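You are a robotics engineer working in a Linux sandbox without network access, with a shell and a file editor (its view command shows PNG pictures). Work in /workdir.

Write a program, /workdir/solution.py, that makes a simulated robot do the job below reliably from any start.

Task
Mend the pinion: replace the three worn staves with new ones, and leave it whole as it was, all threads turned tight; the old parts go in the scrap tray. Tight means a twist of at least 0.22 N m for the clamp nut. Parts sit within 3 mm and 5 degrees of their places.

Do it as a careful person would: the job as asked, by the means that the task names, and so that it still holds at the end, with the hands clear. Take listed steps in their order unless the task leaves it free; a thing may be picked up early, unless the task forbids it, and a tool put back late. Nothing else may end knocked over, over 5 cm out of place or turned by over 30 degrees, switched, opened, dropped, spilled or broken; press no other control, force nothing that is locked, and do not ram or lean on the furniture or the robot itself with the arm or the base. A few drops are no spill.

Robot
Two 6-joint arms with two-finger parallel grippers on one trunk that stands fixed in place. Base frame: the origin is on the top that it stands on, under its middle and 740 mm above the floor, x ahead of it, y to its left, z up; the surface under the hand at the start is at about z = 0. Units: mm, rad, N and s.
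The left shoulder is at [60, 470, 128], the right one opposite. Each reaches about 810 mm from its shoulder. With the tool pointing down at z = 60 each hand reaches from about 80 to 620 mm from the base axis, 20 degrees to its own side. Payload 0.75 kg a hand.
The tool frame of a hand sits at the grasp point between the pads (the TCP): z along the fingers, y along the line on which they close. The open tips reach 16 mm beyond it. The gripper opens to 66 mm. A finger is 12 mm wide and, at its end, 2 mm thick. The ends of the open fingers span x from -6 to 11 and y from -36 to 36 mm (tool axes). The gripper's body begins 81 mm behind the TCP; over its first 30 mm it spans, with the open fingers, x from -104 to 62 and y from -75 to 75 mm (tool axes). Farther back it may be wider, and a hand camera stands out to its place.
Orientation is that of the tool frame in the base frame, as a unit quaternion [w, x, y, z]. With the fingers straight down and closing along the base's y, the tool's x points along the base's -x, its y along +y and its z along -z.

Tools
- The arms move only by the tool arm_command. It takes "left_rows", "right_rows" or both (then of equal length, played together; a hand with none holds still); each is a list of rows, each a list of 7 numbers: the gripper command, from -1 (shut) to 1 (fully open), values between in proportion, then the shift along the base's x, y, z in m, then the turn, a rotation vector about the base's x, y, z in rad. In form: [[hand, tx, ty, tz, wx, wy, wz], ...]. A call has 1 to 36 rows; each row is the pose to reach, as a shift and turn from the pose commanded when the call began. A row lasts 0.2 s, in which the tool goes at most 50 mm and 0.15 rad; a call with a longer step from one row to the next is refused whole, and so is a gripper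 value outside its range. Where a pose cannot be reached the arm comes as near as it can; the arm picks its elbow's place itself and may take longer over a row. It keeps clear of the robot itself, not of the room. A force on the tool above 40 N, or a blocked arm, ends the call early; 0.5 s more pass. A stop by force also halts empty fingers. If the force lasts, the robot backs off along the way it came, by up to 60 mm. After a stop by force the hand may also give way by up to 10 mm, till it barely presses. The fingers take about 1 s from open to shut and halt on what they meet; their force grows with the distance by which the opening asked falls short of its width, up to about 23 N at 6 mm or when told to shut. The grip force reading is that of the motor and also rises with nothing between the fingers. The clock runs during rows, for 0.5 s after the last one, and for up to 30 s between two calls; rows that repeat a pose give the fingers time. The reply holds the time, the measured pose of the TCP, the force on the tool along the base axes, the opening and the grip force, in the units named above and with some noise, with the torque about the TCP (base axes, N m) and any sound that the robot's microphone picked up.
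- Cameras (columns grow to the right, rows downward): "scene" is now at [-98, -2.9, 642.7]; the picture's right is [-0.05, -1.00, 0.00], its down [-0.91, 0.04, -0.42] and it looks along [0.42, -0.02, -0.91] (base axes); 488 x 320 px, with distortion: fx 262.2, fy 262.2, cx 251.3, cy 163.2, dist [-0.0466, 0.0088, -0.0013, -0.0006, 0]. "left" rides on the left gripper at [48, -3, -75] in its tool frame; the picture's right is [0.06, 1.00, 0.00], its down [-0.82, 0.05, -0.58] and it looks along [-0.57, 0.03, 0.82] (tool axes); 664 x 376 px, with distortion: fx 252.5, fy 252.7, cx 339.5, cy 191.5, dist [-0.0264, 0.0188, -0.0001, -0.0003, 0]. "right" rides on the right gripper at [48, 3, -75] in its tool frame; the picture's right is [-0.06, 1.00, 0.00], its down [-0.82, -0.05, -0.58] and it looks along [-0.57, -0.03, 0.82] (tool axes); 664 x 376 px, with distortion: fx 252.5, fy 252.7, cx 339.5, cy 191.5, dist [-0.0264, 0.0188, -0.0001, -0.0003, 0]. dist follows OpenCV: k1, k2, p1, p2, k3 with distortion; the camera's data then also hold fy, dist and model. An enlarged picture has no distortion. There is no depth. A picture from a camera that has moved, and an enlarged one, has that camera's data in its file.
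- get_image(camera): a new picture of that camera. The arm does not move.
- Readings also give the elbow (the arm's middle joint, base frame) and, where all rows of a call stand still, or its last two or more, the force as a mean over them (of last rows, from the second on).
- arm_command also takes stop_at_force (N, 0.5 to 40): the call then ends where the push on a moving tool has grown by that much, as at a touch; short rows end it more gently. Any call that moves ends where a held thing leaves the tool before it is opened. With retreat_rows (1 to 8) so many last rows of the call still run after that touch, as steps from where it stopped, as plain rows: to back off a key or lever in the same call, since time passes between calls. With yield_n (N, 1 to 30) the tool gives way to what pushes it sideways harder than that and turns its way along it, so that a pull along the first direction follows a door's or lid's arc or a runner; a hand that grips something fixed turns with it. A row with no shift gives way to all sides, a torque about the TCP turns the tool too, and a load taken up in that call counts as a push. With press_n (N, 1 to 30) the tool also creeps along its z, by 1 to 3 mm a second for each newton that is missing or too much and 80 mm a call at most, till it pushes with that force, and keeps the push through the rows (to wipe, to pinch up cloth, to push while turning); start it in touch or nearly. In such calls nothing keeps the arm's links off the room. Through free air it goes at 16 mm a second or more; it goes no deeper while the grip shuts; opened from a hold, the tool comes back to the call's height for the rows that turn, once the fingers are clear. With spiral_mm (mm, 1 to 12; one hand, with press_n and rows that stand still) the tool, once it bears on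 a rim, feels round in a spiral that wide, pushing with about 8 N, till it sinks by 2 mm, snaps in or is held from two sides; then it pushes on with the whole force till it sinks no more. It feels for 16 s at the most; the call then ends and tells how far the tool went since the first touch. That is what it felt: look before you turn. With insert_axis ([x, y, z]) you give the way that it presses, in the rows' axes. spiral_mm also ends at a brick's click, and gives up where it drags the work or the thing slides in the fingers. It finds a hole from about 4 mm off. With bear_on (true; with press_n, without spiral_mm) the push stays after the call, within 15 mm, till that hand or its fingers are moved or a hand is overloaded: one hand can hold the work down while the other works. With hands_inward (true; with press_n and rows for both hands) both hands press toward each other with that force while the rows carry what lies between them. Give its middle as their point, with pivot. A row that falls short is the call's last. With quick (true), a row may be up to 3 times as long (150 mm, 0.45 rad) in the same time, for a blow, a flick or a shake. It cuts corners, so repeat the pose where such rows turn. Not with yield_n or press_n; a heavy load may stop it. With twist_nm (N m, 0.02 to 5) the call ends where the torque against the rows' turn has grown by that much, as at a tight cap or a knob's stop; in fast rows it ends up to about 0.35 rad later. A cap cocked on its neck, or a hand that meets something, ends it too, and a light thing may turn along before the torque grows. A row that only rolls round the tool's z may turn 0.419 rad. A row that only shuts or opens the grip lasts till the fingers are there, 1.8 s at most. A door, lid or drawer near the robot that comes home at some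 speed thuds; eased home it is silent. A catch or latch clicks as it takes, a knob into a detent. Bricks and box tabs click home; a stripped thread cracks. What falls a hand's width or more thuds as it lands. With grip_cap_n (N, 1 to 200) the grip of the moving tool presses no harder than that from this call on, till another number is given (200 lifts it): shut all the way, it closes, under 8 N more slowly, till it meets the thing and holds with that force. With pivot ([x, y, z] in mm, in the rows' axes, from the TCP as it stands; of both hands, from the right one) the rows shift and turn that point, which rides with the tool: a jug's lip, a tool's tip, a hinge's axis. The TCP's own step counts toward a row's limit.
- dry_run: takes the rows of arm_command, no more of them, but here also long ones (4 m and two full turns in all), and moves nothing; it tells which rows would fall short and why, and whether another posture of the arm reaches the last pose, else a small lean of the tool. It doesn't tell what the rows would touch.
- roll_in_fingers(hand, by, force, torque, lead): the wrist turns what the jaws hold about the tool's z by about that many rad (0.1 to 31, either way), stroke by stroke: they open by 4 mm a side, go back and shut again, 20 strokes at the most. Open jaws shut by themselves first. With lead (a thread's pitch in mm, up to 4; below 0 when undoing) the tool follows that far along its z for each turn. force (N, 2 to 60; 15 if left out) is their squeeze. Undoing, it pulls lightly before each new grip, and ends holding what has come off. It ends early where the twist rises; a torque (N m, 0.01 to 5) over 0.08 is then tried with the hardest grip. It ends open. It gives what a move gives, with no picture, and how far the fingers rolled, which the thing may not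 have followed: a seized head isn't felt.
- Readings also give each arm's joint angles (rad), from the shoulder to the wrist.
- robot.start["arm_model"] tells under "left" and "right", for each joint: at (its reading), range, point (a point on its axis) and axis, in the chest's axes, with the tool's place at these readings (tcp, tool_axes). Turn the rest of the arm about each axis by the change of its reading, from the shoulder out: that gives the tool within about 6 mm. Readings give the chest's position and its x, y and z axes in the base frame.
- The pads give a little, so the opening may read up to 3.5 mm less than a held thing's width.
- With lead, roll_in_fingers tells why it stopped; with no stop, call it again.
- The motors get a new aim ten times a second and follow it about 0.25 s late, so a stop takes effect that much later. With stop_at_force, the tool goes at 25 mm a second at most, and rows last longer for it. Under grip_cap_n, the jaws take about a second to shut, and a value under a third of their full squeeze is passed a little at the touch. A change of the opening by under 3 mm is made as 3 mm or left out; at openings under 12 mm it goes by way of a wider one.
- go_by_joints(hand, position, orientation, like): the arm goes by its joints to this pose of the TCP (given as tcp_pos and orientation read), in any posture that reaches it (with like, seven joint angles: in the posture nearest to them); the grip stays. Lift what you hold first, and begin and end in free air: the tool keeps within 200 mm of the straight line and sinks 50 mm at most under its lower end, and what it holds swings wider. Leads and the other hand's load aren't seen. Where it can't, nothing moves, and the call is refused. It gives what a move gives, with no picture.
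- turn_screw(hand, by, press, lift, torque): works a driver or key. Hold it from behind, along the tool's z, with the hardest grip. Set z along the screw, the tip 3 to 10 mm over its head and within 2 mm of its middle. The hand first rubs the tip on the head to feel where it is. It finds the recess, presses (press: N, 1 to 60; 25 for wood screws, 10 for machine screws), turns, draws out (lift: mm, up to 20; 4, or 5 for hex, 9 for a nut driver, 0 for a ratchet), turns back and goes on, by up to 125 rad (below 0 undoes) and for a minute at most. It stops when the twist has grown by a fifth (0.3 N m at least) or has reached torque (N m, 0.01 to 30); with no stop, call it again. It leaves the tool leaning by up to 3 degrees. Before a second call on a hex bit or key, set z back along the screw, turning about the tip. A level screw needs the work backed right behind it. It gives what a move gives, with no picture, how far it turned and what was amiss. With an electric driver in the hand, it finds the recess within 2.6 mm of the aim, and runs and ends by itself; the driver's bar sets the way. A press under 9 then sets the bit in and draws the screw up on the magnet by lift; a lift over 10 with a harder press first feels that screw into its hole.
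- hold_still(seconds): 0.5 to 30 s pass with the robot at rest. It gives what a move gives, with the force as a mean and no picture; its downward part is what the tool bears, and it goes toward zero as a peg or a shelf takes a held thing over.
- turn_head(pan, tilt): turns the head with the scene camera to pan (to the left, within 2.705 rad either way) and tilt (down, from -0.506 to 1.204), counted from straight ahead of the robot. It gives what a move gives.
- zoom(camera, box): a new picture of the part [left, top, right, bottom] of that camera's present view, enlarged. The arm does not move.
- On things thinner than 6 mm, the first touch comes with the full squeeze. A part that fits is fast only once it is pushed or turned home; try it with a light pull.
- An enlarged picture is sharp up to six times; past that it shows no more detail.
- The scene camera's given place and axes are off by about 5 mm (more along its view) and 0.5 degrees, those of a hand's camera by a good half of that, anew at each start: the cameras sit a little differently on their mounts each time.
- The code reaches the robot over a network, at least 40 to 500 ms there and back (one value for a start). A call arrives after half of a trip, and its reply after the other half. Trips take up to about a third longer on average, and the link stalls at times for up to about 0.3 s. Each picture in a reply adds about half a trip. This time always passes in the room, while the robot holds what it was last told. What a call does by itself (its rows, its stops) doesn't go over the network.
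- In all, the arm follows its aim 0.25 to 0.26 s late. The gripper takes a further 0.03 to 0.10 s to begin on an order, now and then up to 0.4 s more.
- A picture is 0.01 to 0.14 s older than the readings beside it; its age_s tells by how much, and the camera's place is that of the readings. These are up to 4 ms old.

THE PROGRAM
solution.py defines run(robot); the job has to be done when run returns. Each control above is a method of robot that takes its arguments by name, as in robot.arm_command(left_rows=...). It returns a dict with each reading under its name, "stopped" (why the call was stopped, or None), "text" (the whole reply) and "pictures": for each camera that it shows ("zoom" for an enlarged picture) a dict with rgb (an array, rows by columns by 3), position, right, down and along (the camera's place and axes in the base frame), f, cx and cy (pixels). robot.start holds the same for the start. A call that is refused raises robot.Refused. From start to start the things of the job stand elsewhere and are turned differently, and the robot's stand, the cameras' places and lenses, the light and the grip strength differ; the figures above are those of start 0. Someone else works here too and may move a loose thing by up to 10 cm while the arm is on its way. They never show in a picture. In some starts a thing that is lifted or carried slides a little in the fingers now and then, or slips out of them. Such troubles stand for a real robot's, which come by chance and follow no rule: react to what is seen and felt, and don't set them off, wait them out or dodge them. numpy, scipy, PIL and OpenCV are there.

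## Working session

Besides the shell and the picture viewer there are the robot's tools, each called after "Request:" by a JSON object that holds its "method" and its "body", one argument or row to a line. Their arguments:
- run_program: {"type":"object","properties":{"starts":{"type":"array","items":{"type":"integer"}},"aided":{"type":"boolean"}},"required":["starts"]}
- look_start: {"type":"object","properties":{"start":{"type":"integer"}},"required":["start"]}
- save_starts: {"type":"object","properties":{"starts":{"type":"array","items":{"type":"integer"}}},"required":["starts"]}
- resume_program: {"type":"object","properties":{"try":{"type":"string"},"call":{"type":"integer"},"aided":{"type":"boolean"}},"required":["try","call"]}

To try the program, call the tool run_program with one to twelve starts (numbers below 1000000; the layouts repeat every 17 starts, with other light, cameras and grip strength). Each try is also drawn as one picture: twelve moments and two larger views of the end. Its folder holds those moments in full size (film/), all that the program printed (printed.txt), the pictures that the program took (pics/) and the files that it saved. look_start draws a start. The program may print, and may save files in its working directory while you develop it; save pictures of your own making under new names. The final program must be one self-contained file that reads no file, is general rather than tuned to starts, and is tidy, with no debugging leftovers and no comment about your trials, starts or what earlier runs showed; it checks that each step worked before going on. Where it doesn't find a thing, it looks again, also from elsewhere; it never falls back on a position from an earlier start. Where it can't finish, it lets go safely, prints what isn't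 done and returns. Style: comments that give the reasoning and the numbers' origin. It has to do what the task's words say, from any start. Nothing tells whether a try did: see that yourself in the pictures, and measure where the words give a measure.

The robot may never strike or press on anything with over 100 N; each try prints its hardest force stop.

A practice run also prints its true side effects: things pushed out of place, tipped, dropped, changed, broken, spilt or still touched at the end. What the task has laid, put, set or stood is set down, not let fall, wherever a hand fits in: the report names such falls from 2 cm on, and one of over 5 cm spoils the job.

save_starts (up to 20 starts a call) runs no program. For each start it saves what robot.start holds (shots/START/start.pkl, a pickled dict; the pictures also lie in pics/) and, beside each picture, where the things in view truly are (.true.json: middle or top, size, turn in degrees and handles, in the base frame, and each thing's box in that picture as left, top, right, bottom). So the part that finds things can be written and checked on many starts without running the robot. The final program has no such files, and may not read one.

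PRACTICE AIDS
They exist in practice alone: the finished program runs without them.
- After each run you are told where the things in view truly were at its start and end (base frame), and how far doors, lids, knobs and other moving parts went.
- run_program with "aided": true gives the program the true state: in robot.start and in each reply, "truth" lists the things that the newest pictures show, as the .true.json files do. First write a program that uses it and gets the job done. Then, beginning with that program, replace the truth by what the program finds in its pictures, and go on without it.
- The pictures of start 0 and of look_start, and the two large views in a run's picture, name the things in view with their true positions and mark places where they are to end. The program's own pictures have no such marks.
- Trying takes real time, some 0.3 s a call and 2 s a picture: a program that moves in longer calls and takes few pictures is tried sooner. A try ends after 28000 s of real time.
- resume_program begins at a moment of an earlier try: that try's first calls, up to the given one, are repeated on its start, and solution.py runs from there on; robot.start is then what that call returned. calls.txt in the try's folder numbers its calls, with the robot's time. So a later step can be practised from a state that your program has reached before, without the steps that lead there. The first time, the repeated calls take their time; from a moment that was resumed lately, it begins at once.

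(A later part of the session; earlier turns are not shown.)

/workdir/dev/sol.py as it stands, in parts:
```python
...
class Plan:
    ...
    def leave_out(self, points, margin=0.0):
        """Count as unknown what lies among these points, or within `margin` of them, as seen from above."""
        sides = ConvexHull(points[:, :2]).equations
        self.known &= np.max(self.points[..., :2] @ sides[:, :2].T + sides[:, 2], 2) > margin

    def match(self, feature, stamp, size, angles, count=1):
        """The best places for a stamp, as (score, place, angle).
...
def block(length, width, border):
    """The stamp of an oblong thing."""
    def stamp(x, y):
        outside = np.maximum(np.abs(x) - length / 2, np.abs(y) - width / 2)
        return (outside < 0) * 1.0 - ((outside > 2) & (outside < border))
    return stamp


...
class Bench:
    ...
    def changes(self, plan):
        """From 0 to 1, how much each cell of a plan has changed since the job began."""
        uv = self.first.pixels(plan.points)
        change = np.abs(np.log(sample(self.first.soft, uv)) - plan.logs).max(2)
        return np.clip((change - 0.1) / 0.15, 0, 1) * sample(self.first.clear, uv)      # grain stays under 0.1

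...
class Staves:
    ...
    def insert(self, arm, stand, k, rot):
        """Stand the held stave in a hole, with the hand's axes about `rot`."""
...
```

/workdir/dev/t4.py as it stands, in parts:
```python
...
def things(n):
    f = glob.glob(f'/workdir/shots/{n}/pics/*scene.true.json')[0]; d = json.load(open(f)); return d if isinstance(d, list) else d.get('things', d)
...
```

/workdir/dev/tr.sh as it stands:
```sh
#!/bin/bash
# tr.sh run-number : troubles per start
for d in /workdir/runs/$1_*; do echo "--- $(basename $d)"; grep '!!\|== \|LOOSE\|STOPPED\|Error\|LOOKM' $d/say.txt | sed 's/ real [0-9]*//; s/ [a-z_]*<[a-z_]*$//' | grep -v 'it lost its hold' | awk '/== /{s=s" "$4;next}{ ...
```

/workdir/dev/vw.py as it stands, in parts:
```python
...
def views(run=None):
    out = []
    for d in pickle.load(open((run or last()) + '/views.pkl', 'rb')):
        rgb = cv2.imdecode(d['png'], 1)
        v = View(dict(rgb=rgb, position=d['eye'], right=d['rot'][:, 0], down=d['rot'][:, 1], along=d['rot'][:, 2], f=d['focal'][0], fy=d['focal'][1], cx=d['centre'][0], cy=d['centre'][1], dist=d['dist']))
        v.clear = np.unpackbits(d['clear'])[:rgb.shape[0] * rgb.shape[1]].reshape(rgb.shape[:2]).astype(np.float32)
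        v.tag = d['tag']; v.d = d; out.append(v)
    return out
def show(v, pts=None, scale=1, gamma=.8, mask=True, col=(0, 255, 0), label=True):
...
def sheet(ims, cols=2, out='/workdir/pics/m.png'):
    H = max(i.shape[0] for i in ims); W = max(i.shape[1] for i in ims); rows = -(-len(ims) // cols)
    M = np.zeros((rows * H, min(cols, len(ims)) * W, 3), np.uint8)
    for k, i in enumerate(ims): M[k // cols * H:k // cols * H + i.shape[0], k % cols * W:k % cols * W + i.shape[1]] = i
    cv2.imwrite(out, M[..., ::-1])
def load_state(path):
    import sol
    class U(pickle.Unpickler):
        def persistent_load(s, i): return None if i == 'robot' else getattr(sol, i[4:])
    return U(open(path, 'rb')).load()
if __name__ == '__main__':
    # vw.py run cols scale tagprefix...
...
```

```bash
cd /workdir; dev/tr.sh 037
```

```text
--- 037_start0
 == survey
[26 61s] LOOKMOVED [ 0.93  0.   -0.05] usual [ 0.64  0.18 -0.06]
 == nut_off
[117 323s] !! SLIP nut_off at [416. 120.  51.]
 == disc_off find_worn scrap scrap
[217 575s] !! SLIP scrap at [146.  46. 137.]
 == scrap renew renew
[292 759s] !! SLIP renew at [292. 278. 122.]
 == renew
[333 852s] LOOKMOVED [ 1.14 -1.04 -0.04] usual [ 0.18  0.13 -0.07]
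[341 867s] LOOKMOVED [ 0.9  -1.09 -0.2 ] usual [ 0.19  0.1  -0.07]
[344 872s] LOOKMOVED [ 0.9  -0.84 -0.14] usual [ 0.22  0.08 -0.08]
 == disc_on nut_on tighten let_go
--- 037_start1
 == survey nut_off disc_off find_worn scrap
[156 396s] LOOKMOVED [-0.78 -0.41  0.21] usual [0.02 0.12 0.07]
[165 418s] !! SLIP scrap at [ 215. -147.  313.]
[180 456s] LOOSE [ 215.88 -138.49  230.36] 3 [ 214.4 -133.4   22.5] [-0.5  -0.77  0.39] 0.83
[187 476s] !! SLIP scrap at [ 195. -157.   68.]
[197 500s] LOOSE [236.45 -96.23  30.56] 3 [ 210.33 -136.33   22.17] [-0.65 -0.65  0.39] 0.86
 == scrap
[226 570s] !! SLIP scrap at [200.  -9. 273.]
[239 604s] LOOSE [197.05  -8.66 186.32] 3 [111.8  -44.24   9.7 ] [ 0.42  0.91 -0.  ] 0.86
 == scrap renew
[294 749s] LOOKMOVED [ 0.54 -0.78  0.26] usual [ 0.11 -0.64 -0.11]
 == renew renew
[340 843s] !! SLIP renew at [406. 278. 209.]
[360 892s] LOOKMOVED [-0.58 -1.43 -0.15] usual [ 0.06 -0.36 -0.13]
[371 914s] LOOKMOVED [-0.54 -1.61  0.  ] usual [ 0.05 -0.36 -0.13]
[374 918s] LOOKMOVED [-0.61 -1.74  0.  ] usual [ 0.05 -0.36 -0.12]
 == disc_on
[387 958s] !! SLIP disc_on at [  43. -189.  128.]
[422 1038s] LOOKMOVED [ 0.66 -0.89 -1.27] usual [ 0.04  0.1  -0.05]
 == nut_on
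[433 1065s] !! SLIP nut_on at [ 354. -145.   34.]
[434 1068s] !! Mishap emulated slip did not empty the hand
[448 1105s] STOPPED arm_command stopped in row 6 (right hand): the held thing left the tool; the commanded pose is now the measured one
[448 1105s] !! Mishap the right arm was stopped: stopped in row 6 (right hand): the held thing left the tool; the commanded pose is now the measured o
 == tighten let_go
--- 037_start10
 == survey
[26 62s] LOOKMOVED [-0.98  0.53  0.  ] usual [-0.86 -0.38 -0.07]
 == nut_off
[117 322s] !! SLIP nut_off at [196.  36. 227.]
[127 353s] LOOKMOVED [-1.18  0.36 -0.06] usual [-0.21 -0.47 -0.1 ]
 == disc_off find_worn scrap scrap scrap renew
[259 690s] LOOKMOVED [-0.87  0.19  0.26] usual [-0.14 -0.44 -0.1 ]
[262 694s] LOOKMOVED [-0.89  0.03  0.27] usual [-0.14 -0.41 -0.09]
 == renew renew
[296 775s] !! SLIP renew at [237.  61. 276.]
[302 788s] LOOKMOVED [-1.76  0.74  0.25] usual [-0.09 -0.36 -0.09]
[304 793s] LOOKMOVED [-0.99 -0.12  0.35] usual [-0.11 -0.36 -0.09]
[306 800s] LOOKMOVED [-0.81  1.67  0.16] usual [-0.13 -0.36 -0.09]
[306 800s] LOOSE [243.18  56.89 188.63] 3 none
[309 810s] LOOSE [243.18  56.89 188.63] 4 none
[311 817s] LOOKMOVED [ 0.06  1.36 -0.11] usual [-0.13 -0.36 -0.09]
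[311 817s] LOOSE [243.18  56.89 188.63] 5 none
[315 831s] LOOKMOVED [-1.26  0.33  0.39] usual [-0.13 -0.3  -0.09]
[319 843s] LOOKMOVED [-1.57  0.79  0.29] usual [-0.14 -0.3  -0.09]
[319 843s] LOOSE [223. 114.   0.] 3 none
[322 854s] LOOSE [223. 114.   0.] 4 none
[325 867s] LOOKMOVED [-0.56  1.7   0.24] usual [-0.14 -0.24 -0.09]
[325 867s] LOOSE [223. 114.   0.] 5 none
[330 884s] LOOKMOVED [-0.12  1.04 -0.13] usual [-0.14 -0.24 -0.09]
[332 891s] LOOKMOVED [-0.92 -0.46  0.22] usual [-0.14 -0.25 -0.09]
[332 891s] LOOSE [286. 207.   0.] 3 none
[336 900s] LOOKMOVED [-0.17  1.16 -0.38] usual [-0.14 -0.23 -0.09]
[338 908s] LOOSE [463. 147.   0.] 3 none
[347 932s] LOOSE [ 259. -258.    0.] 3 none
[352 946s] LOOKMOVED [-0.16  1.4   0.02] usual [-0.19 -0.21 -0.09]
[354 953s] LOOSE [322. 345.   0.] 3 none
[361 973s] LOOSE [ 277. -204.    0.] 3 none
[366 988s] LOOKMOVED [-1.28  0.31  0.49] usual [-0.21 -0.21 -0.09]
[370 1000s] LOOKMOVED [-1.05  1.31  0.05] usual [-0.24 -0.21 -0.09]
[370 1000s] LOOSE [271. 105.   0.] 3 none
[373 1010s] LOOSE [271. 105.   0.] 4 none
[375 1017s] LOOKMOVED [-0.28  1.12  0.2 ] usual [-0.24 -0.21 -0.09]
[375 1017s] LOOSE [271. 105.   0.] 5 none
[380 1032s] LOOKMOVED [-1.31  0.13  0.51] usual [-0.26 -0.2  -0.09]
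[382 1036s] LOOKMOVED [-0.94 -0.28  0.2 ] usual [-0.28 -0.21 -0.09]
[384 1043s] LOOKMOVED [-1.07  1.27 -0.04] usual [-0.31 -0.2  -0.09]
[384 1043s] LOOSE [268.  84.   0.] 3 none
[387 1053s] LOOSE [268.  84.   0.] 4 none
[389 1061s] LOOKMOVED [-0.19  1.3  -0.12] usual [-0.34 -0.2  -0.09]
[389 1061s] LOOSE [268.  84.   0.] 5 none
[393 1073s] LOOKMOVED [-0.82 -0.08  0.47] usual [-0.35 -0.21 -0.09]
[395 1078s] LOOKMOVED [-1.4   0.5   0.36] usual [-0.44 -0.21 -0.09]
[395 1078s] LOOSE [121. 165.   0.] 3 none
[395 1078s] !! Trouble a new stave has slipped from the fingers and was not found
 == let_go
--- 037_start12
 == survey nut_off
[129 328s] !! SLIP nut_off at [215.  95. 230.]
[140 359s] LOOKMOVED [ 0.07 -0.9   0.08] usual [ 0.48 -0.16 -0.1 ]
[154 398s] !! Mishap the left hand finds no way to look at [70.  9. 12.]
[175 455s] LOOKMOVED [ 0.68 -1.12 -0.05] usual [ 0.25 -0.14 -0.09]
[196 510s] !! Trouble the nut was not found
 == let_go
--- 037_start14
 == survey
[17 33s] LOOKMOVED [-0.19 -0.65 -1.07] usual [ 0.02  0.39 -0.51]
[26 63s] LOOKMOVED [ 0.   -0.96 -0.  ] usual [-0.26 -0.47 -0.25]
 == nut_off
[30 73s] LOOKMOVED [ 0.98  0.64 -0.01] usual [-0.01 -0.47 -0.26]
 == disc_off find_worn scrap scrap scrap renew
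[233 662s] LOOKMOVED [-0.03 -1.06  0.24] usual [ 0.27 -0.17 -0.26]
 == renew renew
[280 778s] LOOKMOVED [-1.5  -0.47  0.06] usual [ 0.24 -0.16 -0.25]
[290 800s] LOOKMOVED [-1.25 -0.17 -0.05] usual [ 0.19 -0.16 -0.25]
[293 806s] LOOKMOVED [-1.45 -0.56  0.09] usual [ 0.14 -0.17 -0.25]
 == disc_on nut_on
[337 935s] !! SLIP nut_on at [ 87. 236. 205.]
[350 974s] LOOKMOVED [-0.99  0.27  0.2 ] usual [ 0.19 -0.16 -0.25]
 == tighten let_go
--- 037_start16
 == survey nut_off
[119 316s] !! SLIP nut_off at [298. -75. 228.]
[135 358s] STOPPED arm_command stopped in row 6 (right hand): the held thing left the tool; the commanded pose is now the measured one
[135 358s] !! Mishap the right arm was stopped: stopped in row 6 (right hand): the held thing left the tool; the commanded pose is now the measured on
[159 409s] !! SLIP nut_off at [ 301. -102.  228.]
[183 476s] !! SLIP nut_off at [ 349. -332.  228.]
 == disc_off find_worn scrap scrap scrap
[294 760s] !! SLIP scrap at [329. -96. 129.]
[295 762s] !! Mishap emulated slip did not empty the hand
 == renew
[331 847s] LOOKMOVED [-0.37 -0.03 -1.5 ] usual [ 0.22 -0.74 -0.09]
 == renew
[333 854s] LOOKMOVED [0.08 0.96 0.03] usual [ 0.22 -0.66 -0.09]
[343 879s] LOOKMOVED [ 0.29  0.77 -0.61] usual [ 0.22 -0.43 -0.12]
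[346 885s] !! SLIP renew at [246. -63. 133.]
[347 888s] !! Mishap emulated slip did not empty the hand
 == renew
[377 950s] !! SLIP renew at [218. 154. 275.]
[387 974s] LOOSE [213.9  147.48 190.25] 3 [204.02 170.41  53.54] [ 0. -0.  1.] 0.86
[389 983s] LOOKMOVED [-0.81 -0.13 -0.44] usual [ 0.06 -0.27 -0.23]
[398 1006s] LOOKMOVED [-1.08 -0.35 -0.28] usual [ 0.04 -0.28 -0.24]
[406 1023s] !! Mishap the stave has missed its hole in the opened pinion
 == disc_on
[428 1081s] !! Mishap the fingers shut to 0 mm, not to 41
 == nut_on tighten let_go
--- 037_start2
 == survey nut_off disc_off find_worn scrap
[178 478s] !! SLIP scrap at [146.  84. 140.]
 == scrap scrap renew renew
[280 744s] !! SLIP renew at [132. 275. 119.]
[290 764s] LOOKMOVED [ 0.1  -0.91 -0.07] usual [-0.14  0.44  0.06]
[292 768s] LOOKMOVED [ 0.54 -0.85  0.  ] usual [-0.14  0.4   0.07]
[292 768s] LOOSE [128.28 277.11  32.49] 3 [119.03 322.04  26.48] [ 0.14 -0.99 -0.  ] 0.86
[295 785s] LOOKMOVED [ 1.04 -0.78  0.24] usual [-0.13  0.33  0.1 ]
[310 827s] !! Mishap the stave had to be laid down
[320 849s] LOOKMOVED [ 0.79 -0.75 -0.16] usual [-0.14  0.34  0.12]
[320 849s] LOOSE [528.81 200.26  18.9 ] 3 [483.33 205.77   7.65] [-1.    0.07  0.01] 0.92
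[341 901s] !! Mishap the stave had to be stood in the rack for a better grip
[355 931s] !! SLIP renew at [124. 338. 116.]
 == renew
[396 1024s] LOOKMOVED [ 1.06 -0.68 -0.1 ] usual [-0.18  0.2   0.07]
[401 1032s] LOOKMOVED [ 1.15 -0.42 -0.07] usual [-0.17  0.2   0.04]
[404 1037s] LOOKMOVED [ 1.04 -0.42 -0.24] usual [-0.15  0.2  -0.  ]
 == disc_on nut_on
[436 1121s] LOOKMOVED [0.96 0.68 0.23] usual [-0.15  0.2  -0.  ]
 == tighten let_go
--- 037_start27
 == survey
[26 62s] LOOKMOVED [ 0.42 -1.16  0.13] usual [ 0.99 -0.09  0.02]
 == nut_off disc_off find_worn scrap scrap scrap renew
[248 660s] LOOKMOVED [ 0.56 -0.78 -0.  ] usual [0.71 0.21 0.02]
 == renew renew
[287 756s] LOOKMOVED [-0.36 -1.99  0.2 ] usual [0.4  0.1  0.03]
[298 780s] LOOKMOVED [-0.39 -1.71  0.19] usual [0.37 0.09 0.03]
[301 785s] LOOKMOVED [-0.19 -1.75 -0.11] usual [0.34 0.07 0.03]
 == disc_on
[308 808s] LOOKMOVED [ 0.91 -0.63 -0.13] usual [0.37 0.07 0.02]
 == nut_on tighten let_go
--- 037_start33
 == survey
[17 31s] LOOKMOVED [-0.89  0.    0.2 ] usual [ 0.01 -0.11 -0.05]
 == nut_off disc_off find_worn scrap scrap scrap renew renew renew
[272 727s] LOOKMOVED [-0.57  1.2  -0.05] usual [ 0.3  -0.2   0.01]
[281 747s] LOOKMOVED [-0.38  1.03 -0.14] usual [ 0.27 -0.16 -0.02]
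[284 752s] LOOKMOVED [-1.13  1.03  0.73] usual [ 0.23 -0.11  0.01]
 == disc_on nut_on
[353 946s] !! Trouble the nut was not found
 == let_go
--- 037_start4
 == survey
[26 55s] LOOKMOVED [ 0.74 -0.66  0.  ] usual [ 0.01 -0.36  0.17]
 == nut_off disc_off find_worn scrap
[168 423s] !! SLIP scrap at [239.  78. 209.]
 == scrap
[202 502s] !! SLIP scrap at [192.  33. 132.]
[203 505s] !! Mishap emulated slip did not empty the hand
 == scrap renew
[242 604s] LOOKMOVED [-0.91 -0.29  0.11] usual [ 0.06 -0.13  0.16]
[252 626s] !! SLIP renew at [375. 261. 252.]
[264 653s] LOOSE [371.77 260.72 164.63] 3 [281.29 301.8   14.93] [-0.01 -0.98  0.2 ] 0.60
[267 664s] LOOKMOVED [-0.59 -0.7   0.51] usual [-0.08 -0.13  0.17]
[267 664s] !! Mishap the stave was not seen
[278 692s] LOOSE [371.77 260.72 164.63] 3 [281.24 307.37  13.91] [-0.01 -0.97  0.23] 0.53
[281 704s] !! Mishap the stave was not seen
[292 731s] LOOKMOVED [ 0.93 -0.04 -0.08] usual [-0.16 -0.17  0.17]
[292 731s] LOOSE [371.77 260.72 164.63] 3 [280.86 298.79   9.86] [-0.02 -1.    0.01] 0.85
[295 742s] LOOKMOVED [-0.03 -0.9   0.51] usual [-0.2  -0.2   0.17]
[302 760s] !! SLIP renew at [316. 246. 275.]
[312 784s] LOOSE [338.21 318.69 245.56] 3 none
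[320 805s] LOOSE [388. 273.   0.] 3 none
[326 821s] LOOSE [229. 306.   0.] 3 none
[330 830s] LOOKMOVED [ 0.85  0.18 -0.27] usual [-0.22 -0.21  0.17]
[333 841s] LOOSE [157. 150.   0.] 3 none
[339 854s] LOOKMOVED [-0.54 -0.81 -0.  ] usual [-0.27 -0.22  0.17]
[341 860s] LOOSE [268. 399.   0.] 3 none
[345 871s] LOOKMOVED [-0.58 -0.76  0.15] usual [-0.3  -0.23  0.18]
[347 878s] LOOSE [661. 435.   0.] 3 none
[354 899s] LOOKMOVED [ 0.24 -0.08  0.93] usual [-0.07  0.14  0.27]
[354 899s] LOOSE [ 442. -126.    0.] 3 none
[363 924s] LOOKMOVED [ 0.86  0.09 -0.25] usual [-0.3  -0.23  0.17]
[363 924s] LOOSE [475. 174.   0.] 3 none
[371 942s] LOOSE [466.  96.   0.] 3 none
[378 963s] LOOSE [454. -57.   0.] 3 none
[378 963s] !! Trouble a new stave has slipped from the fingers and was not found
 == let_go
--- 037_start8
 == survey nut_off disc_off
[152 428s] !! SLIP disc_off at [246.  37. 169.]
 == find_worn scrap
[188 527s] LOOKMOVED [0.64 0.62 0.23] usual [-0.32 -0.11  0.06]
[193 539s] !! SLIP scrap at [244.  84. 134.]
[194 542s] !! Mishap emulated slip did not empty the hand
 == scrap
[215 601s] !! SLIP scrap at [196.  42. 134.]
[216 604s] !! Mishap emulated slip did not empty the hand
 == scrap renew
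[268 756s] !! Mishap the stave does not go into its hole in the opened pinion
[285 792s] LOOKMOVED [0.28 0.87 0.22] usual [-0.26  0.36 -0.08]
 == renew renew
[320 884s] LOOKMOVED [1.34 0.4  0.02] usual [-0.24  0.31 -0.08]
[329 903s] LOOKMOVED [1.28 0.55 0.1 ] usual [-0.24  0.32 -0.08]
[332 909s] LOOKMOVED [ 1.59  0.27 -0.12] usual [-0.21  0.32 -0.08]
 == disc_on nut_on
[373 1025s] !! SLIP nut_on at [233. 360. 229.]
[388 1064s] !! SLIP nut_on at [234. 360.  43.]
 == tighten let_go
--- 037_start9
 == survey
[17 27s] LOOKMOVED [0.   0.99 0.22] usual [-0.52  0.78  0.12]
 == nut_off disc_off find_worn scrap
[176 452s] !! SLIP scrap at [299.  39. 138.]
[182 463s] LOOKMOVED [0.99 0.13 1.36] usual [0.08 0.14 0.15]
 == scrap scrap
[225 568s] LOOKMOVED [ 0.68 -0.62  0.01] usual [0.06 0.19 0.16]
 == renew renew renew
[299 731s] !! SLIP renew at [235. 292. 115.]
[314 763s] !! SLIP renew at [235. 292. 118.]
[331 798s] !! SLIP renew at [234. 293. 119.]
[347 833s] !! SLIP renew at [248. 248. 275.]
[355 850s] LOOKMOVED [ 0.92 -0.08 -0.17] usual [-0.07  0.12  0.16]
[357 857s] LOOKMOVED [-0.78  0.75  0.26] usual [-0.08  0.15  0.17]
[357 857s] LOOSE [246.94 239.14 188.53] 3 [318.94 251.01  12.3 ] [-0.99  0.16  0.01] 0.77
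[377 902s] !! Mishap the stave had to be stood in the rack for a better grip
[391 938s] LOOKMOVED [ 1.02  1.41 -0.09] usual [-0.08  0.18  0.15]
[400 955s] LOOKMOVED [1.3  1.13 0.19] usual [-0.07  0.19  0.16]
[403 959s] LOOKMOVED [0.96 1.36 0.2 ] usual [-0.06  0.19  0.17]
 == disc_on nut_on
[453 1092s] !! SLIP nut_on at [436. -83. 227.]
[463 1124s] !! Mishap the fingers shut to 0 mm, not to 53
[468 1136s] LOOKMOVED [-0.31 -0.86  0.1 ] usual [0.05 0.12 0.13]
[480 1175s] !! Mishap the fingers shut to 0 mm, not to 53
[490 1205s] !! Mishap the fingers shut to 0 mm, not to 53
[548 1356s] !! Mishap the nut had to be set down for a better grip
[595 1489s] !! Trouble the nut was not found
 == let_go
```

```bash
cd /workdir; grep -n 'set_down<nut_off' runs/037_start33/say.txt; awk '/== nut_on/{f=1} f' runs/037_start33/say.txt | grep -v 'LEAFLET\|use pos' | cut -c1-170 | head -24; python3 dev/vw.py runs/037_start33 4 0.5 see_nut overview >/dev/null; python3 - <<'E'
import sys; sys.path.insert(0,'/workdir/dev')
from vw import *
V=[v for v in views('/workdir/runs/037_start33') if v.d['call']>305 and v.tag in('see_nut','overview')][:6]
sheet([show(v,None,.7 if v.tag=='see_nut' else .82) for v in V],3)
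E
```

```text
125:[117 328s] GRIP set_down<nut_off right [ 352.38 -396.09   20.94] side 162.94 lean 0.06 room 24.74
[315 836s] == nut_on real 617
[315 836s] CHECKPOINT nut_on
[316 843s]   r.travel (1) look_down pos [ 362.7 -399.4   65. ] lag [-0.9 -1.3  0.8] w 65.80 tz 0.02 
[317 843s] FIT see_nut<find_nut [ 337.52 -406.53    6.94] moved [-14.91 -11.84  -5.06] [-1.28 -0.78 90.03] share 0.24 n 75
[317 843s] FIT see_nut<find_nut [ 337.42 -405.67    9.33] moved [-15.01 -10.97  -2.67] [-0.77 -4.55 90.2 ] share 0.22 n 74
[317 843s] FIT see_nut<find_nut [ 332.27 -382.87   10.67] moved [-20.17  11.82  -1.33] [ -2.26  -4.24 -92.4 ] share 0.19 n 57
[320 856s]   r.travel (1) look_down pos [ 160.5 -283.6   64.6] lag [-1.2 -0.3  0.4] w 65.80 tz -0.02 
[321 856s] FIT see_nut<find_nut [ 171.47 -266.67   10.01] moved [20.47 21.33 -1.99] [-0.18 -0.24 49.82] share 0.28 n 93
[321 856s] FIT see_nut<find_nut [ 171.2  -266.75   10.31] moved [20.2  21.25 -1.69] [-1.2  -0.43 49.62] share 0.31 n 105
[321 856s] FIT see_nut<find_nut [ 172.88 -276.78   11.55] moved [21.88 11.22 -0.45] [ 3.19 -2.62 -0.98] share 0.32 n 98
[324 865s]   r.travel (1) look_down pos [  61.3 -234.8   64.6] lag [-1.1 -1.   0.3] w 65.80 tz 0.05 
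[325 865s] FIT see_nut<find_nut [  39.39 -237.97   11.8 ] moved [-15.61   5.03  -0.2 ] [-0.21 -0.07 71.35] share 0.07 n 21
[325 865s] FIT see_nut<find_nut [  36.   -239.06    6.56] moved [-19.     3.94  -5.44] [ 2.   -3.6  73.07] share 0.08 n 26
[325 865s] FIT see_nut<find_nut [  37.14 -237.2    13.41] moved [-17.86   5.8    1.41] [  -0.34    1.56 -138.97] share 0.07 n 21
[328 876s]   r.travel (1) look_down pos [ 303.6 -303.1   64.1] lag [-0.1 -2.3 -0.2] w 65.80 tz -0.05 
[329 876s] FIT see_nut<find_nut [ 287.23 -278.61   13.24] moved [-4.77 21.39  1.24] [-1.3  -0.27 60.16] share 0.27 n 88
[329 876s] FIT see_nut<find_nut [ 283.66 -283.58    8.81] moved [-8.34 16.42 -3.19] [ 2.44 -1.92 60.3 ] share 0.29 n 93
[329 876s] FIT see_nut<find_nut [ 276.57 -292.36   14.06] moved [-15.43   7.64   2.06] [  -1.01    0.83 -129.75] share 0.33 n 99
[332 887s]   r.travel (1) look_down pos [236.9  12.7 129.8] lag [-2.1 -0.5  0.5] w 65.80 tz -0.01 
[333 887s] FIT see_nut<find_nut [266.72   9.47   6.95] moved [19.72  0.47 -5.05] [ 0.04 -0.83  8.86] share 0.37 n 123
[333 887s] FIT see_nut<find_nut [266.73   9.43   6.81] moved [19.73  0.43 -5.19] [ 0.12 -1.18  8.91] share 0.37 n 125
[333 887s] FIT see_nut<find_nut [266.81   4.56  10.63] moved [19.81 -4.44 -1.37] [  -0.91    0.78 -151.36] share 0.40 n 127
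[335 900s]   r.travel (2) look_down pos [383.7 -13.4 133. ] lag [-0.  -0.7  3.5] w 65.80 tz 0.00 
[336 900s] FIT see_nut<find_nut [364.33 -25.71  11.54] moved [-14.67 -13.71  -0.46] [ -0.61   0.44 111.13] share 0.21 n 70
```

View /workdir/pics/m.png

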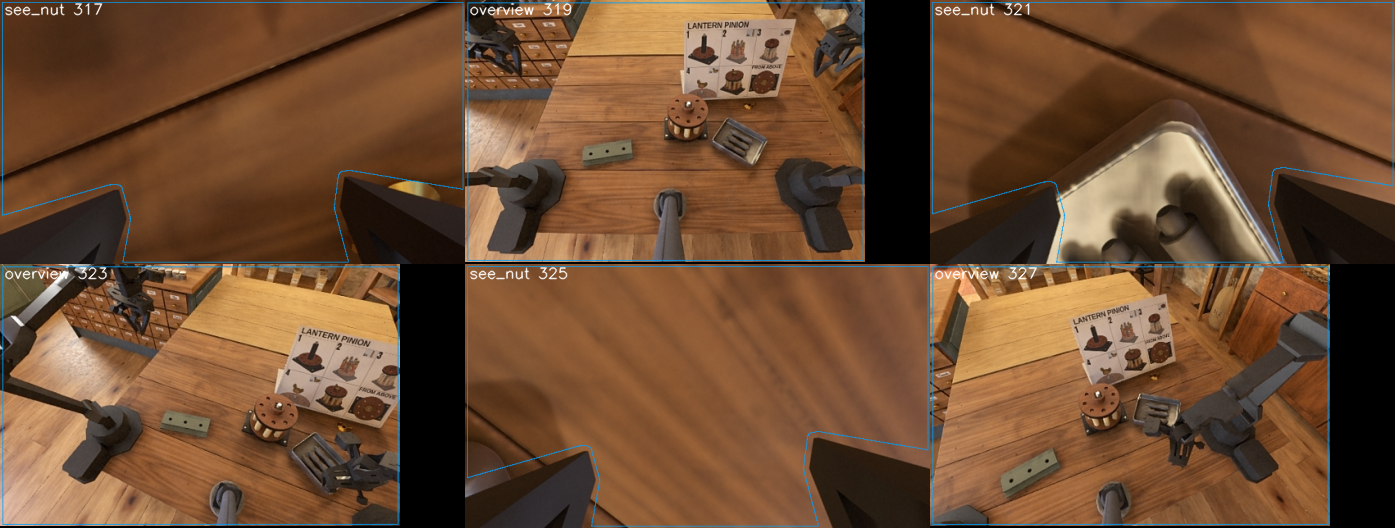

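```bash
cd /workdir; cat > dev/t23.py <<'E'
import sys; sys.path.insert(0,'/workdir/dev')
from vw import *
cases=[('037_start33',319,'nut',(409,-338)),('037_start10',313,'stave',(388,28)),('037_start4',314,'stave',(287,217)),('037_start12',135,'nut',(242,112)),('037_start9',550,'nut',(370,-404))]
def get(run,call):
    run='/workdir/runs/'+run
    st=max((int(p[:-4].split('_')[-1]),p) for p in glob.glob(run+'/state_*') if int(p[:-4].split('_')[-1])<call)[1]
    b,c,s=load_state(st)
    v=[v for v in views(run) if v.tag=='overview' and v.d['call']>=call-1][0]
    return b,v
if __name__=='__main__':
  ims=[]
  for run,call,name,true in cases:
    b,v=get(run,call)
    plan=b.plan(v,10)
    for o in b.things.keys()-{name,'rack'}: plan.leave_out(b.things[o])
    f=b.changes(plan)
    found=plan.match(f,*((block(34,34,25),50) if name=='nut' else (block(88,18,14),65)),np.radians(np.arange(0,180,7.5)),6)
    print(run,v.d['call'],true,[(round(s,2),p[:2].round().tolist()) for s,p,a in found])
    im=(np.exp(plan.logs)-8).clip(0,255).astype(np.uint8); im[~plan.known]//=2
    g=np.repeat((f*255).astype(np.uint8)[...,None],3,2); g[~plan.known]=(0,0,90)
    ims.append(np.vstack([im[::-1,::-1],g[::-1,::-1]]))
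  sheet(ims,5)
E
python3 dev/t23.py
```

```text
037_start33 319 (409, -338) [(np.float32(0.49), [220.0, 339.0]), (np.float32(0.48), [247.0, 204.0]), (np.float32(0.47), [205.0, 174.0]), (np.float32(0.43), [196.0, 237.0]), (np.float32(0.43), [151.0, -288.0]), (np.float32(0.41), [238.0, 270.0])]
037_start10 313 (388, 28) [(np.float32(0.41), [286.0, 207.0]), (np.float32(0.4), [325.0, 345.0]), (np.float32(0.37), [463.0, 147.0]), (np.float32(0.36), [223.0, 114.0]), (np.float32(0.36), [247.0, -285.0]), (np.float32(0.35), [226.0, -321.0])]
037_start4 314 (287, 217) [(np.float32(0.55), [388.0, 273.0]), (np.float32(0.33), [283.0, -36.0]), (np.float32(0.32), [229.0, 306.0]), (np.float32(0.31), [40.0, 234.0]), (np.float32(0.26), [157.0, 150.0]), (np.float32(0.25), [310.0, 6.0])]
037_start12 137 (242, 112) [(np.float32(0.55), [220.0, 123.0]), (np.float32(0.39), [406.0, 42.0]), (np.float32(0.34), [412.0, 78.0]), (np.float32(0.04), [205.0, 36.0]), (np.float32(-0.02), [457.0, -393.0]), (np.float32(-0.06), [310.0, -411.0])]
037_start9 555 (370, -404) [(np.float32(0.47), [271.0, 336.0]), (np.float32(0.41), [481.0, -84.0]), (np.float32(0.37), [334.0, -222.0]), (np.float32(0.35), [418.0, 3.0]), (np.float32(0.34), [184.0, 189.0]), (np.float32(0.33), [250.0, -369.0])]
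```

View /workdir/pics/m.png

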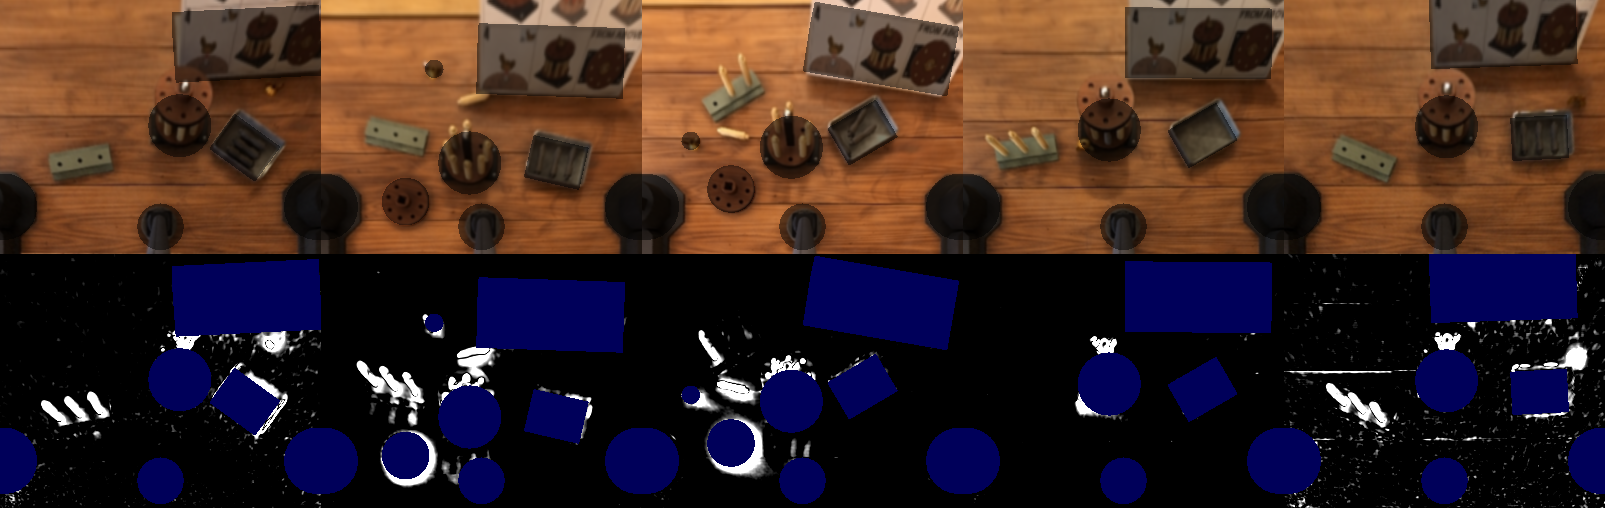

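```bash
cd /workdir; cat > dev/t24.py <<'E'
import sys; sys.path.insert(0,'/workdir/dev')
from t23 import *
def brass(plan):
    y = plan.logs[...,1]-plan.logs[...,2]
    y = cv2.GaussianBlur(y,(0,0),1.0)
    return y - ndimage.median_filter(y, 25)
def paler(plan):
    r = cv2.GaussianBlur(plan.logs[...,1]-plan.logs[...,0],(0,0),.7)
    return r - ndimage.grey_opening(r, 13)
ims=[]
for run,call,name,true in cases:
    b,v=get(run,call)
    plan=b.plan(v,10)
    f=brass(plan)/.3; g=paler(plan)/.25
    ims.append(np.vstack([np.repeat((x.clip(0,1)*255).astype(np.uint8)[...,None],3,2)[::-1,::-1] for x in (f,g)]))
sheet(ims,5)
E
python3 dev/t24.py
```

```text
(no output)
```

View /workdir/pics/m.png

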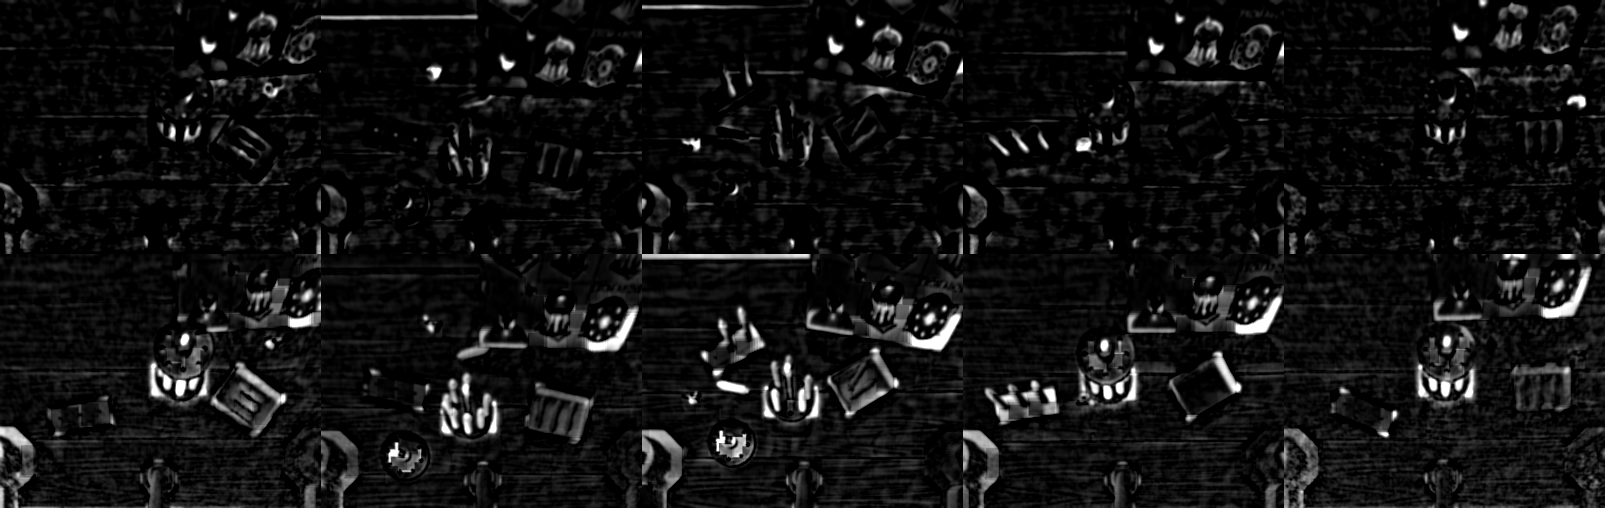

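```bash
cd /workdir; awk '/SLIP/{f=1} f' runs/037_start12/say.txt | grep 'FIT\|!!' | awk '{k=$1; if(k!=p) print; p=k}' | cut -c1-150; echo; awk '/SLIP nut_on/{f=1} f' runs/037_start9/say.txt | grep -v 'LEAFLET\|use pos\|LOOKM\|place\|look_down' | cut -c1-170 | head -64; python3 - <<'E'
import sys; sys.path.insert(0,'/workdir/dev')
from vw import *
V=[v for v in views('/workdir/runs/037_start12') if v.d['call']>130 and v.tag in('see_nut',)]
print([v.d['call'] for v in V])
W=[v for v in views('/workdir/runs/037_start9') if v.d['call']>453 and v.tag in('see_nut',)]
print([v.d['call'] for v in W])
sheet([show(v,None,.5) for v in V[1:3]+V[-7:]+W[:11]],4)
E
```

```text
[129 328s] !! SLIP nut_off at [215.  95. 230.]
[130 332s] !! Mishap the left arm was stopped: it lost its hold play<play
[135 342s] FIT see_nut<find_nut [285.86  45.   178.17] moved [-4.41  2.64  5.06] [  0.12  -0.   141.22] share 0.41 n 137
[140 359s] FIT see_nut<find_nut [234.7  106.89   9.51] moved [ 14.7  -16.11  -2.49] [ 0.71  0.18 22.64] share 0.34 n 104
[143 370s] FIT see_nut<find_nut [387.78  21.95  11.37] moved [-18.22 -20.05  -0.63] [ -0.89  -0.44 138.11] share 0.07 n 23
[145 376s] FIT see_nut<find_nut [396.7   70.23   7.39] moved [-15.3   -7.77  -4.61] [ 0.27  0.01 30.71] share 0.10 n 33
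[150 389s] FIT see_nut<find_nut [319.61 152.41   9.6 ] moved [21.61 -3.59 -2.4 ] [ 0.19  1.53 88.54] share 0.18 n 61
[152 396s] FIT see_nut<find_nut [349.21 -24.03  10.96] moved [-20.79  -0.03  -1.04] [-0.65  0.17 30.22] share 0.18 n 61
[154 398s] !! Mishap the left hand finds no way to look at [70.  9. 12.] look_down<see_nut
[159 409s] FIT see_nut<find_nut [284.99  44.83 178.12] moved [-5.28  2.47  5.  ] [ -4.01  -1.65 128.87] share 0.43 n 137
[164 422s] FIT see_nut<find_nut [238.04 100.43  10.59] moved [ 18.04 -19.57  -1.41] [-0.03 -0.04 37.95] share 0.36 n 121
[166 429s] FIT see_nut<find_nut [388.17  22.29  12.25] moved [-17.83 -19.71   0.25] [  0.25   0.44 129.77] share 0.08 n 27
[170 439s] FIT see_nut<find_nut [343.23  99.16  10.94] moved [-20.77 -20.84  -1.06] [ -1.24  -3.63 138.72] share 0.51 n 135
[175 455s] FIT see_nut<find_nut [351.14 -13.02   8.55] moved [-21.86   1.98  -3.45] [-0.36 -0.43 73.59] share 0.16 n 54
[178 467s] FIT see_nut<find_nut [184.63 313.62  17.34] moved [-2.37 -1.38  5.34] [ -0.2   -0.6  119.03] share 0.24 n 78
[182 475s] FIT see_nut<find_nut [299.37  43.48 138.98] moved [ 8.91  0.88 -2.02] [  0.13  -0.56 163.06] share 0.27 n 94
[184 480s] FIT see_nut<find_nut [396.35 -20.79  11.85] moved [ -9.11 -63.39  -0.15] [ -0.21   0.14 107.99] share 0.20 n 70
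[186 484s] FIT see_nut<find_nut [278.97 107.11  -1.21] moved [-68.99 -35.09 -13.21] [-0.6  -0.15  0.18] share 0.36 n 100
[188 489s] FIT see_nut<find_nut [253.31 111.43   8.07] moved [ 20.35 -30.77  -3.93] [0.68 0.19 6.87] share 0.46 n 155
[190 493s] FIT see_nut<find_nut [246.58 114.86  21.6 ] moved [-4.96  2.39  3.59] [0.05 0.64 1.07] share 0.38 n 131
[192 498s] FIT see_nut<find_nut [249.92  89.31   6.54] moved [74.46 46.7  -5.46] [-0.33  0.4  38.34] share 0.42 n 130
[194 504s] FIT see_nut<find_nut [261.7  -14.3    4.47] moved [28.74 42.69 -7.53] [ -0.19  -1.49 153.01] share 0.39 n 134
[196 510s] FIT see_nut<find_nut [326.27 -34.34   7.94] moved [-21.69  22.65  -4.06] [ 0.45  0.55 72.1 ] share 0.34 n 112

[453 1092s] !! SLIP nut_on at [436. -83. 227.]
[454 1095s] !! Mishap the right arm was stopped: it lost its hold play<play
[456 1099s]   r.fingers 26.00 (1) come_clear pos [434.7 -83.9 228.1] lag [ 0.6 -1.6 -4.2] w 25.90 tz -0.01 
[457 1102s]   r.glide (1) come_clear pos [433.9 -84.3 260.7] lag [-0.2 -2.  -1.6] w 25.90 tz 0.08 
[459 1108s] FIT see_nut<find_nut [443.38 -93.42   9.39] moved [-8.14 -2.69 -2.12] [-0.26 -0.28 -1.61] share 0.58 n 185
[459 1108s] FIT see_nut<find_nut [447.22 -93.83  11.48] moved [-4.3  -3.1  -0.04] [-0.76 -1.77 -2.64] share 0.57 n 182
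[459 1108s] FIT see_nut<find_nut [441.1  -98.91  12.8 ] moved [-10.42  -8.17   1.29] [  0.46  -0.44 -10.12] share 0.59 n 179
[459 1108s] GRIP pick_up<take_nut right [ 439.63 -106.79   22.42] side -99.77 lean 42.32 room 1.27
[460 1116s]   r.travel (1) come_down pos [ 439.4 -107.9   52.4] lag [-0.1 -1.2 -0. ] w 66.00 tz -0.03 
[462 1121s]   r.lower (1) come_down pos [ 439.5 -107.1   20. ] lag [-0.2 -0.3 -2.4] w 66.00 tz 0.09 
[463 1124s]   r.fingers 0 (1) seize pos [ 439.3 -107.3   19.9] lag [-0.3 -0.5 -2.5] w 0.00 tz 0.05 
[463 1124s] !! Mishap the fingers shut to 0 mm, not to 53 seize<seize
[465 1127s]   r.fingers 26.00 (1) come_clear pos [ 439.3 -106.3   20.8] lag [-0.3  0.4 -1.6] w 25.90 tz 0.01 
[466 1130s]   r.glide (1) come_clear pos [ 438.  -107.2   49.3] lag [-1.6 -0.4 -3.1] w 25.90 tz -0.01 
[468 1136s] FIT see_nut<find_nut [436.64 -97.59  14.01] moved [-4.46  1.32  1.2 ] [ 0.74 -1.1  89.97] share 0.50 n 171
[468 1136s] FIT see_nut<find_nut [436.63 -97.46  13.3 ] moved [-4.48  1.45  0.5 ] [ 2.05 -1.39 89.82] share 0.53 n 178
[468 1136s] FIT see_nut<find_nut [ 436.41 -101.08   10.6 ] moved [-4.69 -2.17 -2.21] [-2.32  1.5   0.48] share 0.56 n 171
[472 1151s] FIT see_nut<find_nut [433.09 -97.84  12.93] moved [-17.91  -7.84   0.93] [ -1.08  -0.39 130.93] share 0.57 n 188
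[472 1151s] FIT see_nut<find_nut [433.1  -97.9   13.22] moved [-17.9   -7.9    1.22] [ -2.13  -0.73 130.93] share 0.60 n 200
[472 1151s] FIT see_nut<find_nut [437.48 -91.59  12.19] moved [-13.52  -1.59   0.19] [-1.83  3.16 50.99] share 0.63 n 186
[472 1151s] GRIP pick_up<take_nut right [441.89 -94.32  22.82] side 141.26 lean 4.29 room 4.42
[474 1161s]   r.travel (2) come_down pos [443.  -92.2  53.2] lag [-0.   0.7  0.4] w 66.00 tz -0.02 
[479 1172s]   r.lower (1) come_down pos [440.7 -95.1  23.5] lag [-1.1 -0.7  0.7] w 66.00 tz 0.02 
[480 1175s]   r.fingers 0 (1) seize pos [442.9 -93.3  30.5] lag [1.  1.  7.7] w 0.00 tz -0.01 
[480 1175s] !! Mishap the fingers shut to 0 mm, not to 53 seize<seize
[482 1179s]   r.fingers 26.00 (1) come_clear pos [442.9 -93.3  30.1] lag [1.  1.1 7.2] w 25.90 tz -0.07 
[483 1182s]   r.glide (1) come_clear pos [441.3 -94.4  52.3] lag [-0.6 -0.1 -0.5] w 25.90 tz 0.00 
[485 1187s] FIT see_nut<find_nut [419.35 -87.28  11.89] moved [-18.13   4.31  -0.3 ] [  0.73   0.91 160.28] share 0.54 n 170
[485 1187s] FIT see_nut<find_nut [416.14 -91.57  14.3 ] moved [-21.34   0.02   2.11] [  5.93   0.35 160.22] share 0.55 n 173
[485 1187s] FIT see_nut<find_nut [415.78 -76.48  11.33] moved [-21.7   15.11  -0.86] [   2.23    1.24 -168.92] share 0.54 n 150
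[485 1187s] GRIP pick_up<take_nut right [416.76 -91.75  23.34] side -110.47 lean 10.50 room 3.11
[487 1197s]   r.travel (2) come_down pos [418.3 -92.6  53.3] lag [-0.5 -0.1 -0. ] w 66.00 tz -0.03 
[489 1202s]   r.lower (1) come_down pos [418.7 -91.3  24.3] lag [1.9 0.5 0.9] w 66.00 tz 0.07 
[490 1205s]   r.fingers 0 (1) seize pos [418.2 -90.3  24.3] lag [1.5 1.4 1. ] w 0.00 tz -0.01 
[490 1205s] !! Mishap the fingers shut to 0 mm, not to 53 seize<seize
[492 1208s]   r.fingers 26.00 (1) come_clear pos [419.1 -90.7  24.4] lag [2.4 1.  1.1] w 25.90 tz 0.04 
[493 1211s]   r.glide (1) come_clear pos [417.  -92.1  52.1] lag [ 0.3 -0.3 -1.3] w 25.90 tz 0.01 
[495 1217s] FIT see_nut<find_nut [428.88 -82.56  12.7 ] moved [12.75  9.01 -1.6 ] [-1.49  0.44 30.12] share 0.53 n 174
[495 1217s] FIT see_nut<find_nut [428.57 -82.66  13.76] moved [12.44  8.92 -0.54] [-2.31  1.4  30.2 ] share 0.55 n 181
[495 1217s] FIT see_nut<find_nut [432.88 -91.87  17.6 ] moved [16.74 -0.3   3.3 ] [-0.15 -1.99 49.64] share 0.57 n 159
[499 1230s] FIT see_nut<find_nut [ 317.08 -226.31   13.7 ] moved [-7.92 -7.31  1.7 ] [ -0.71  -0.4  100.16] share 0.47 n 151
[499 1230s] FIT see_nut<find_nut [ 314.03 -215.76   13.34] moved [-10.97   3.24   1.34] [ 1.94  3.74 59.16] share 0.50 n 160
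[499 1230s] FIT see_nut<find_nut [ 320.52 -223.43   10.77] moved [-4.48 -4.43 -1.23] [  0.42   4.58 -80.42] share 0.52 n 160
[502 1241s] FIT see_nut<find_nut [424.62   5.28   9.06] moved [ 6.62  2.28 -2.94] [-0.92 -0.73 89.61] share 0.51 n 170
[502 1241s] FIT see_nut<find_nut [424.68   5.19   9.39] moved [ 6.68  2.19 -2.61] [-1.21 -0.77 89.6 ] share 0.51 n 173
[502 1241s] FIT see_nut<find_nut [437.27  -9.91   9.7 ] moved [ 19.27 -12.91  -2.3 ] [ 0.7  -0.78 61.28] share 0.50 n 153
[505 1251s] FIT see_nut<find_nut [ 196.98 -271.48   12.75] moved [-5.02  4.52  0.75] [  0.38   0.37 109.91] share 0.52 n 167
[505 1251s] FIT see_nut<find_nut [ 198.94 -297.32   11.78] moved [ -3.06 -21.32  -0.22] [  1.4   -0.66 110.28] share 0.49 n 162
[505 1251s] FIT see_nut<find_nut [ 198.18 -275.91   11.58] moved [-3.82  0.09 -0.42] [ -0.57  -0.82 -68.81] share 0.50 n 151
[511 1263s] FIT see_nut<find_nut [ 317.4  -298.69   13.54] moved [-13.6  -13.69   1.54] [-0.5  -0.49 88.  ] share 0.43 n 139
[511 1263s] FIT see_nut<find_nut [ 317.39 -298.67   13.58] moved [-13.61 -13.67   1.58] [-0.5  -0.59 88.09] share 0.42 n 136
[511 1263s] FIT see_nut<find_nut [ 317.88 -264.08   13.31] moved [-13.12  20.92   1.31] [  -3.45   -5.45 -101.71] share 0.48 n 149
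[513 1270s] FIT see_nut<find_nut [ 197.21 -278.68   14.31] moved [-10.79 -20.68   2.31] [-0.27  0.2  79.97] share 0.47 n 150
[513 1270s] FIT see_nut<find_nut [ 197.31 -278.69   13.9 ] moved [-10.69 -20.69   1.9 ] [-0.17  1.12 80.08] share 0.45 n 142
[513 1270s] FIT see_nut<find_nut [ 193.44 -278.94   11.53] moved [-14.56 -20.94  -0.47] [  2.3   -0.05 -88.52] share 0.53 n 161
[517 1280s] FIT see_nut<find_nut [119.88 -26.85  11.15] moved [ 7.88 21.15 -0.85] [-0.21  0.02 91.78] share 0.35 n 110
[517 1280s] FIT see_nut<find_nut [119.77 -26.83  11.46] moved [ 7.77 21.17 -0.54] [ 0.58 -0.85 92.14] share 0.32 n 98
[517 1280s] FIT see_nut<find_nut [110.28 -29.98  15.06] moved [-1.72 18.02  3.06] [-10.19  -1.83 -94.89] share 0.35 n 105
[519 1288s] FIT see_nut<find_nut [305.5   -4.48 139.84] moved [ 5.4   1.75 -1.16] [  0.63   0.21 160.56] share 0.37 n 124
[519 1288s] FIT see_nut<find_nut [304.79  -5.14 141.85] moved [4.7  1.09 0.85] [  4.6    1.61 160.42] share 0.38 n 126
[519 1288s] FIT see_nut<find_nut [302.8   -8.95 130.81] moved [  2.71  -2.72 -10.19] [-0.09 -3.32 25.54] share 0.35 n 109
[521 1293s] FIT see_nut<find_nut [431.09 -71.63  -1.2 ] moved [ 16.  -65.4 -13.2] [  0.72  -0.31 162.2 ] share 0.43 n 149
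[521 1293s] FIT see_nut<find_nut [434.85 -77.94   6.19] moved [ 19.76 -71.71  -5.81] [12.87 11.44 85.62] share 0.50 n 160
[521 1293s] FIT see_nut<find_nut [435.63 -65.69   6.76] moved [ 20.54 -59.46  -5.24] [   4.7    -0.82 -145.06] share 0.67 n 219
[135, 140, 143, 145, 150, 152, 159, 164, 166, 170, 175, 178, 182, 184, 186, 188, 190, 192, 194, 196]
[459, 468, 472, 485, 495, 499, 502, 505, 511, 513, 517, 519, 521, 523, 553, 557, 559, 561, 565, 569, 571, 573, 577, 579, 581, 583, 585, 587, 589, 591, 593, 595]
```

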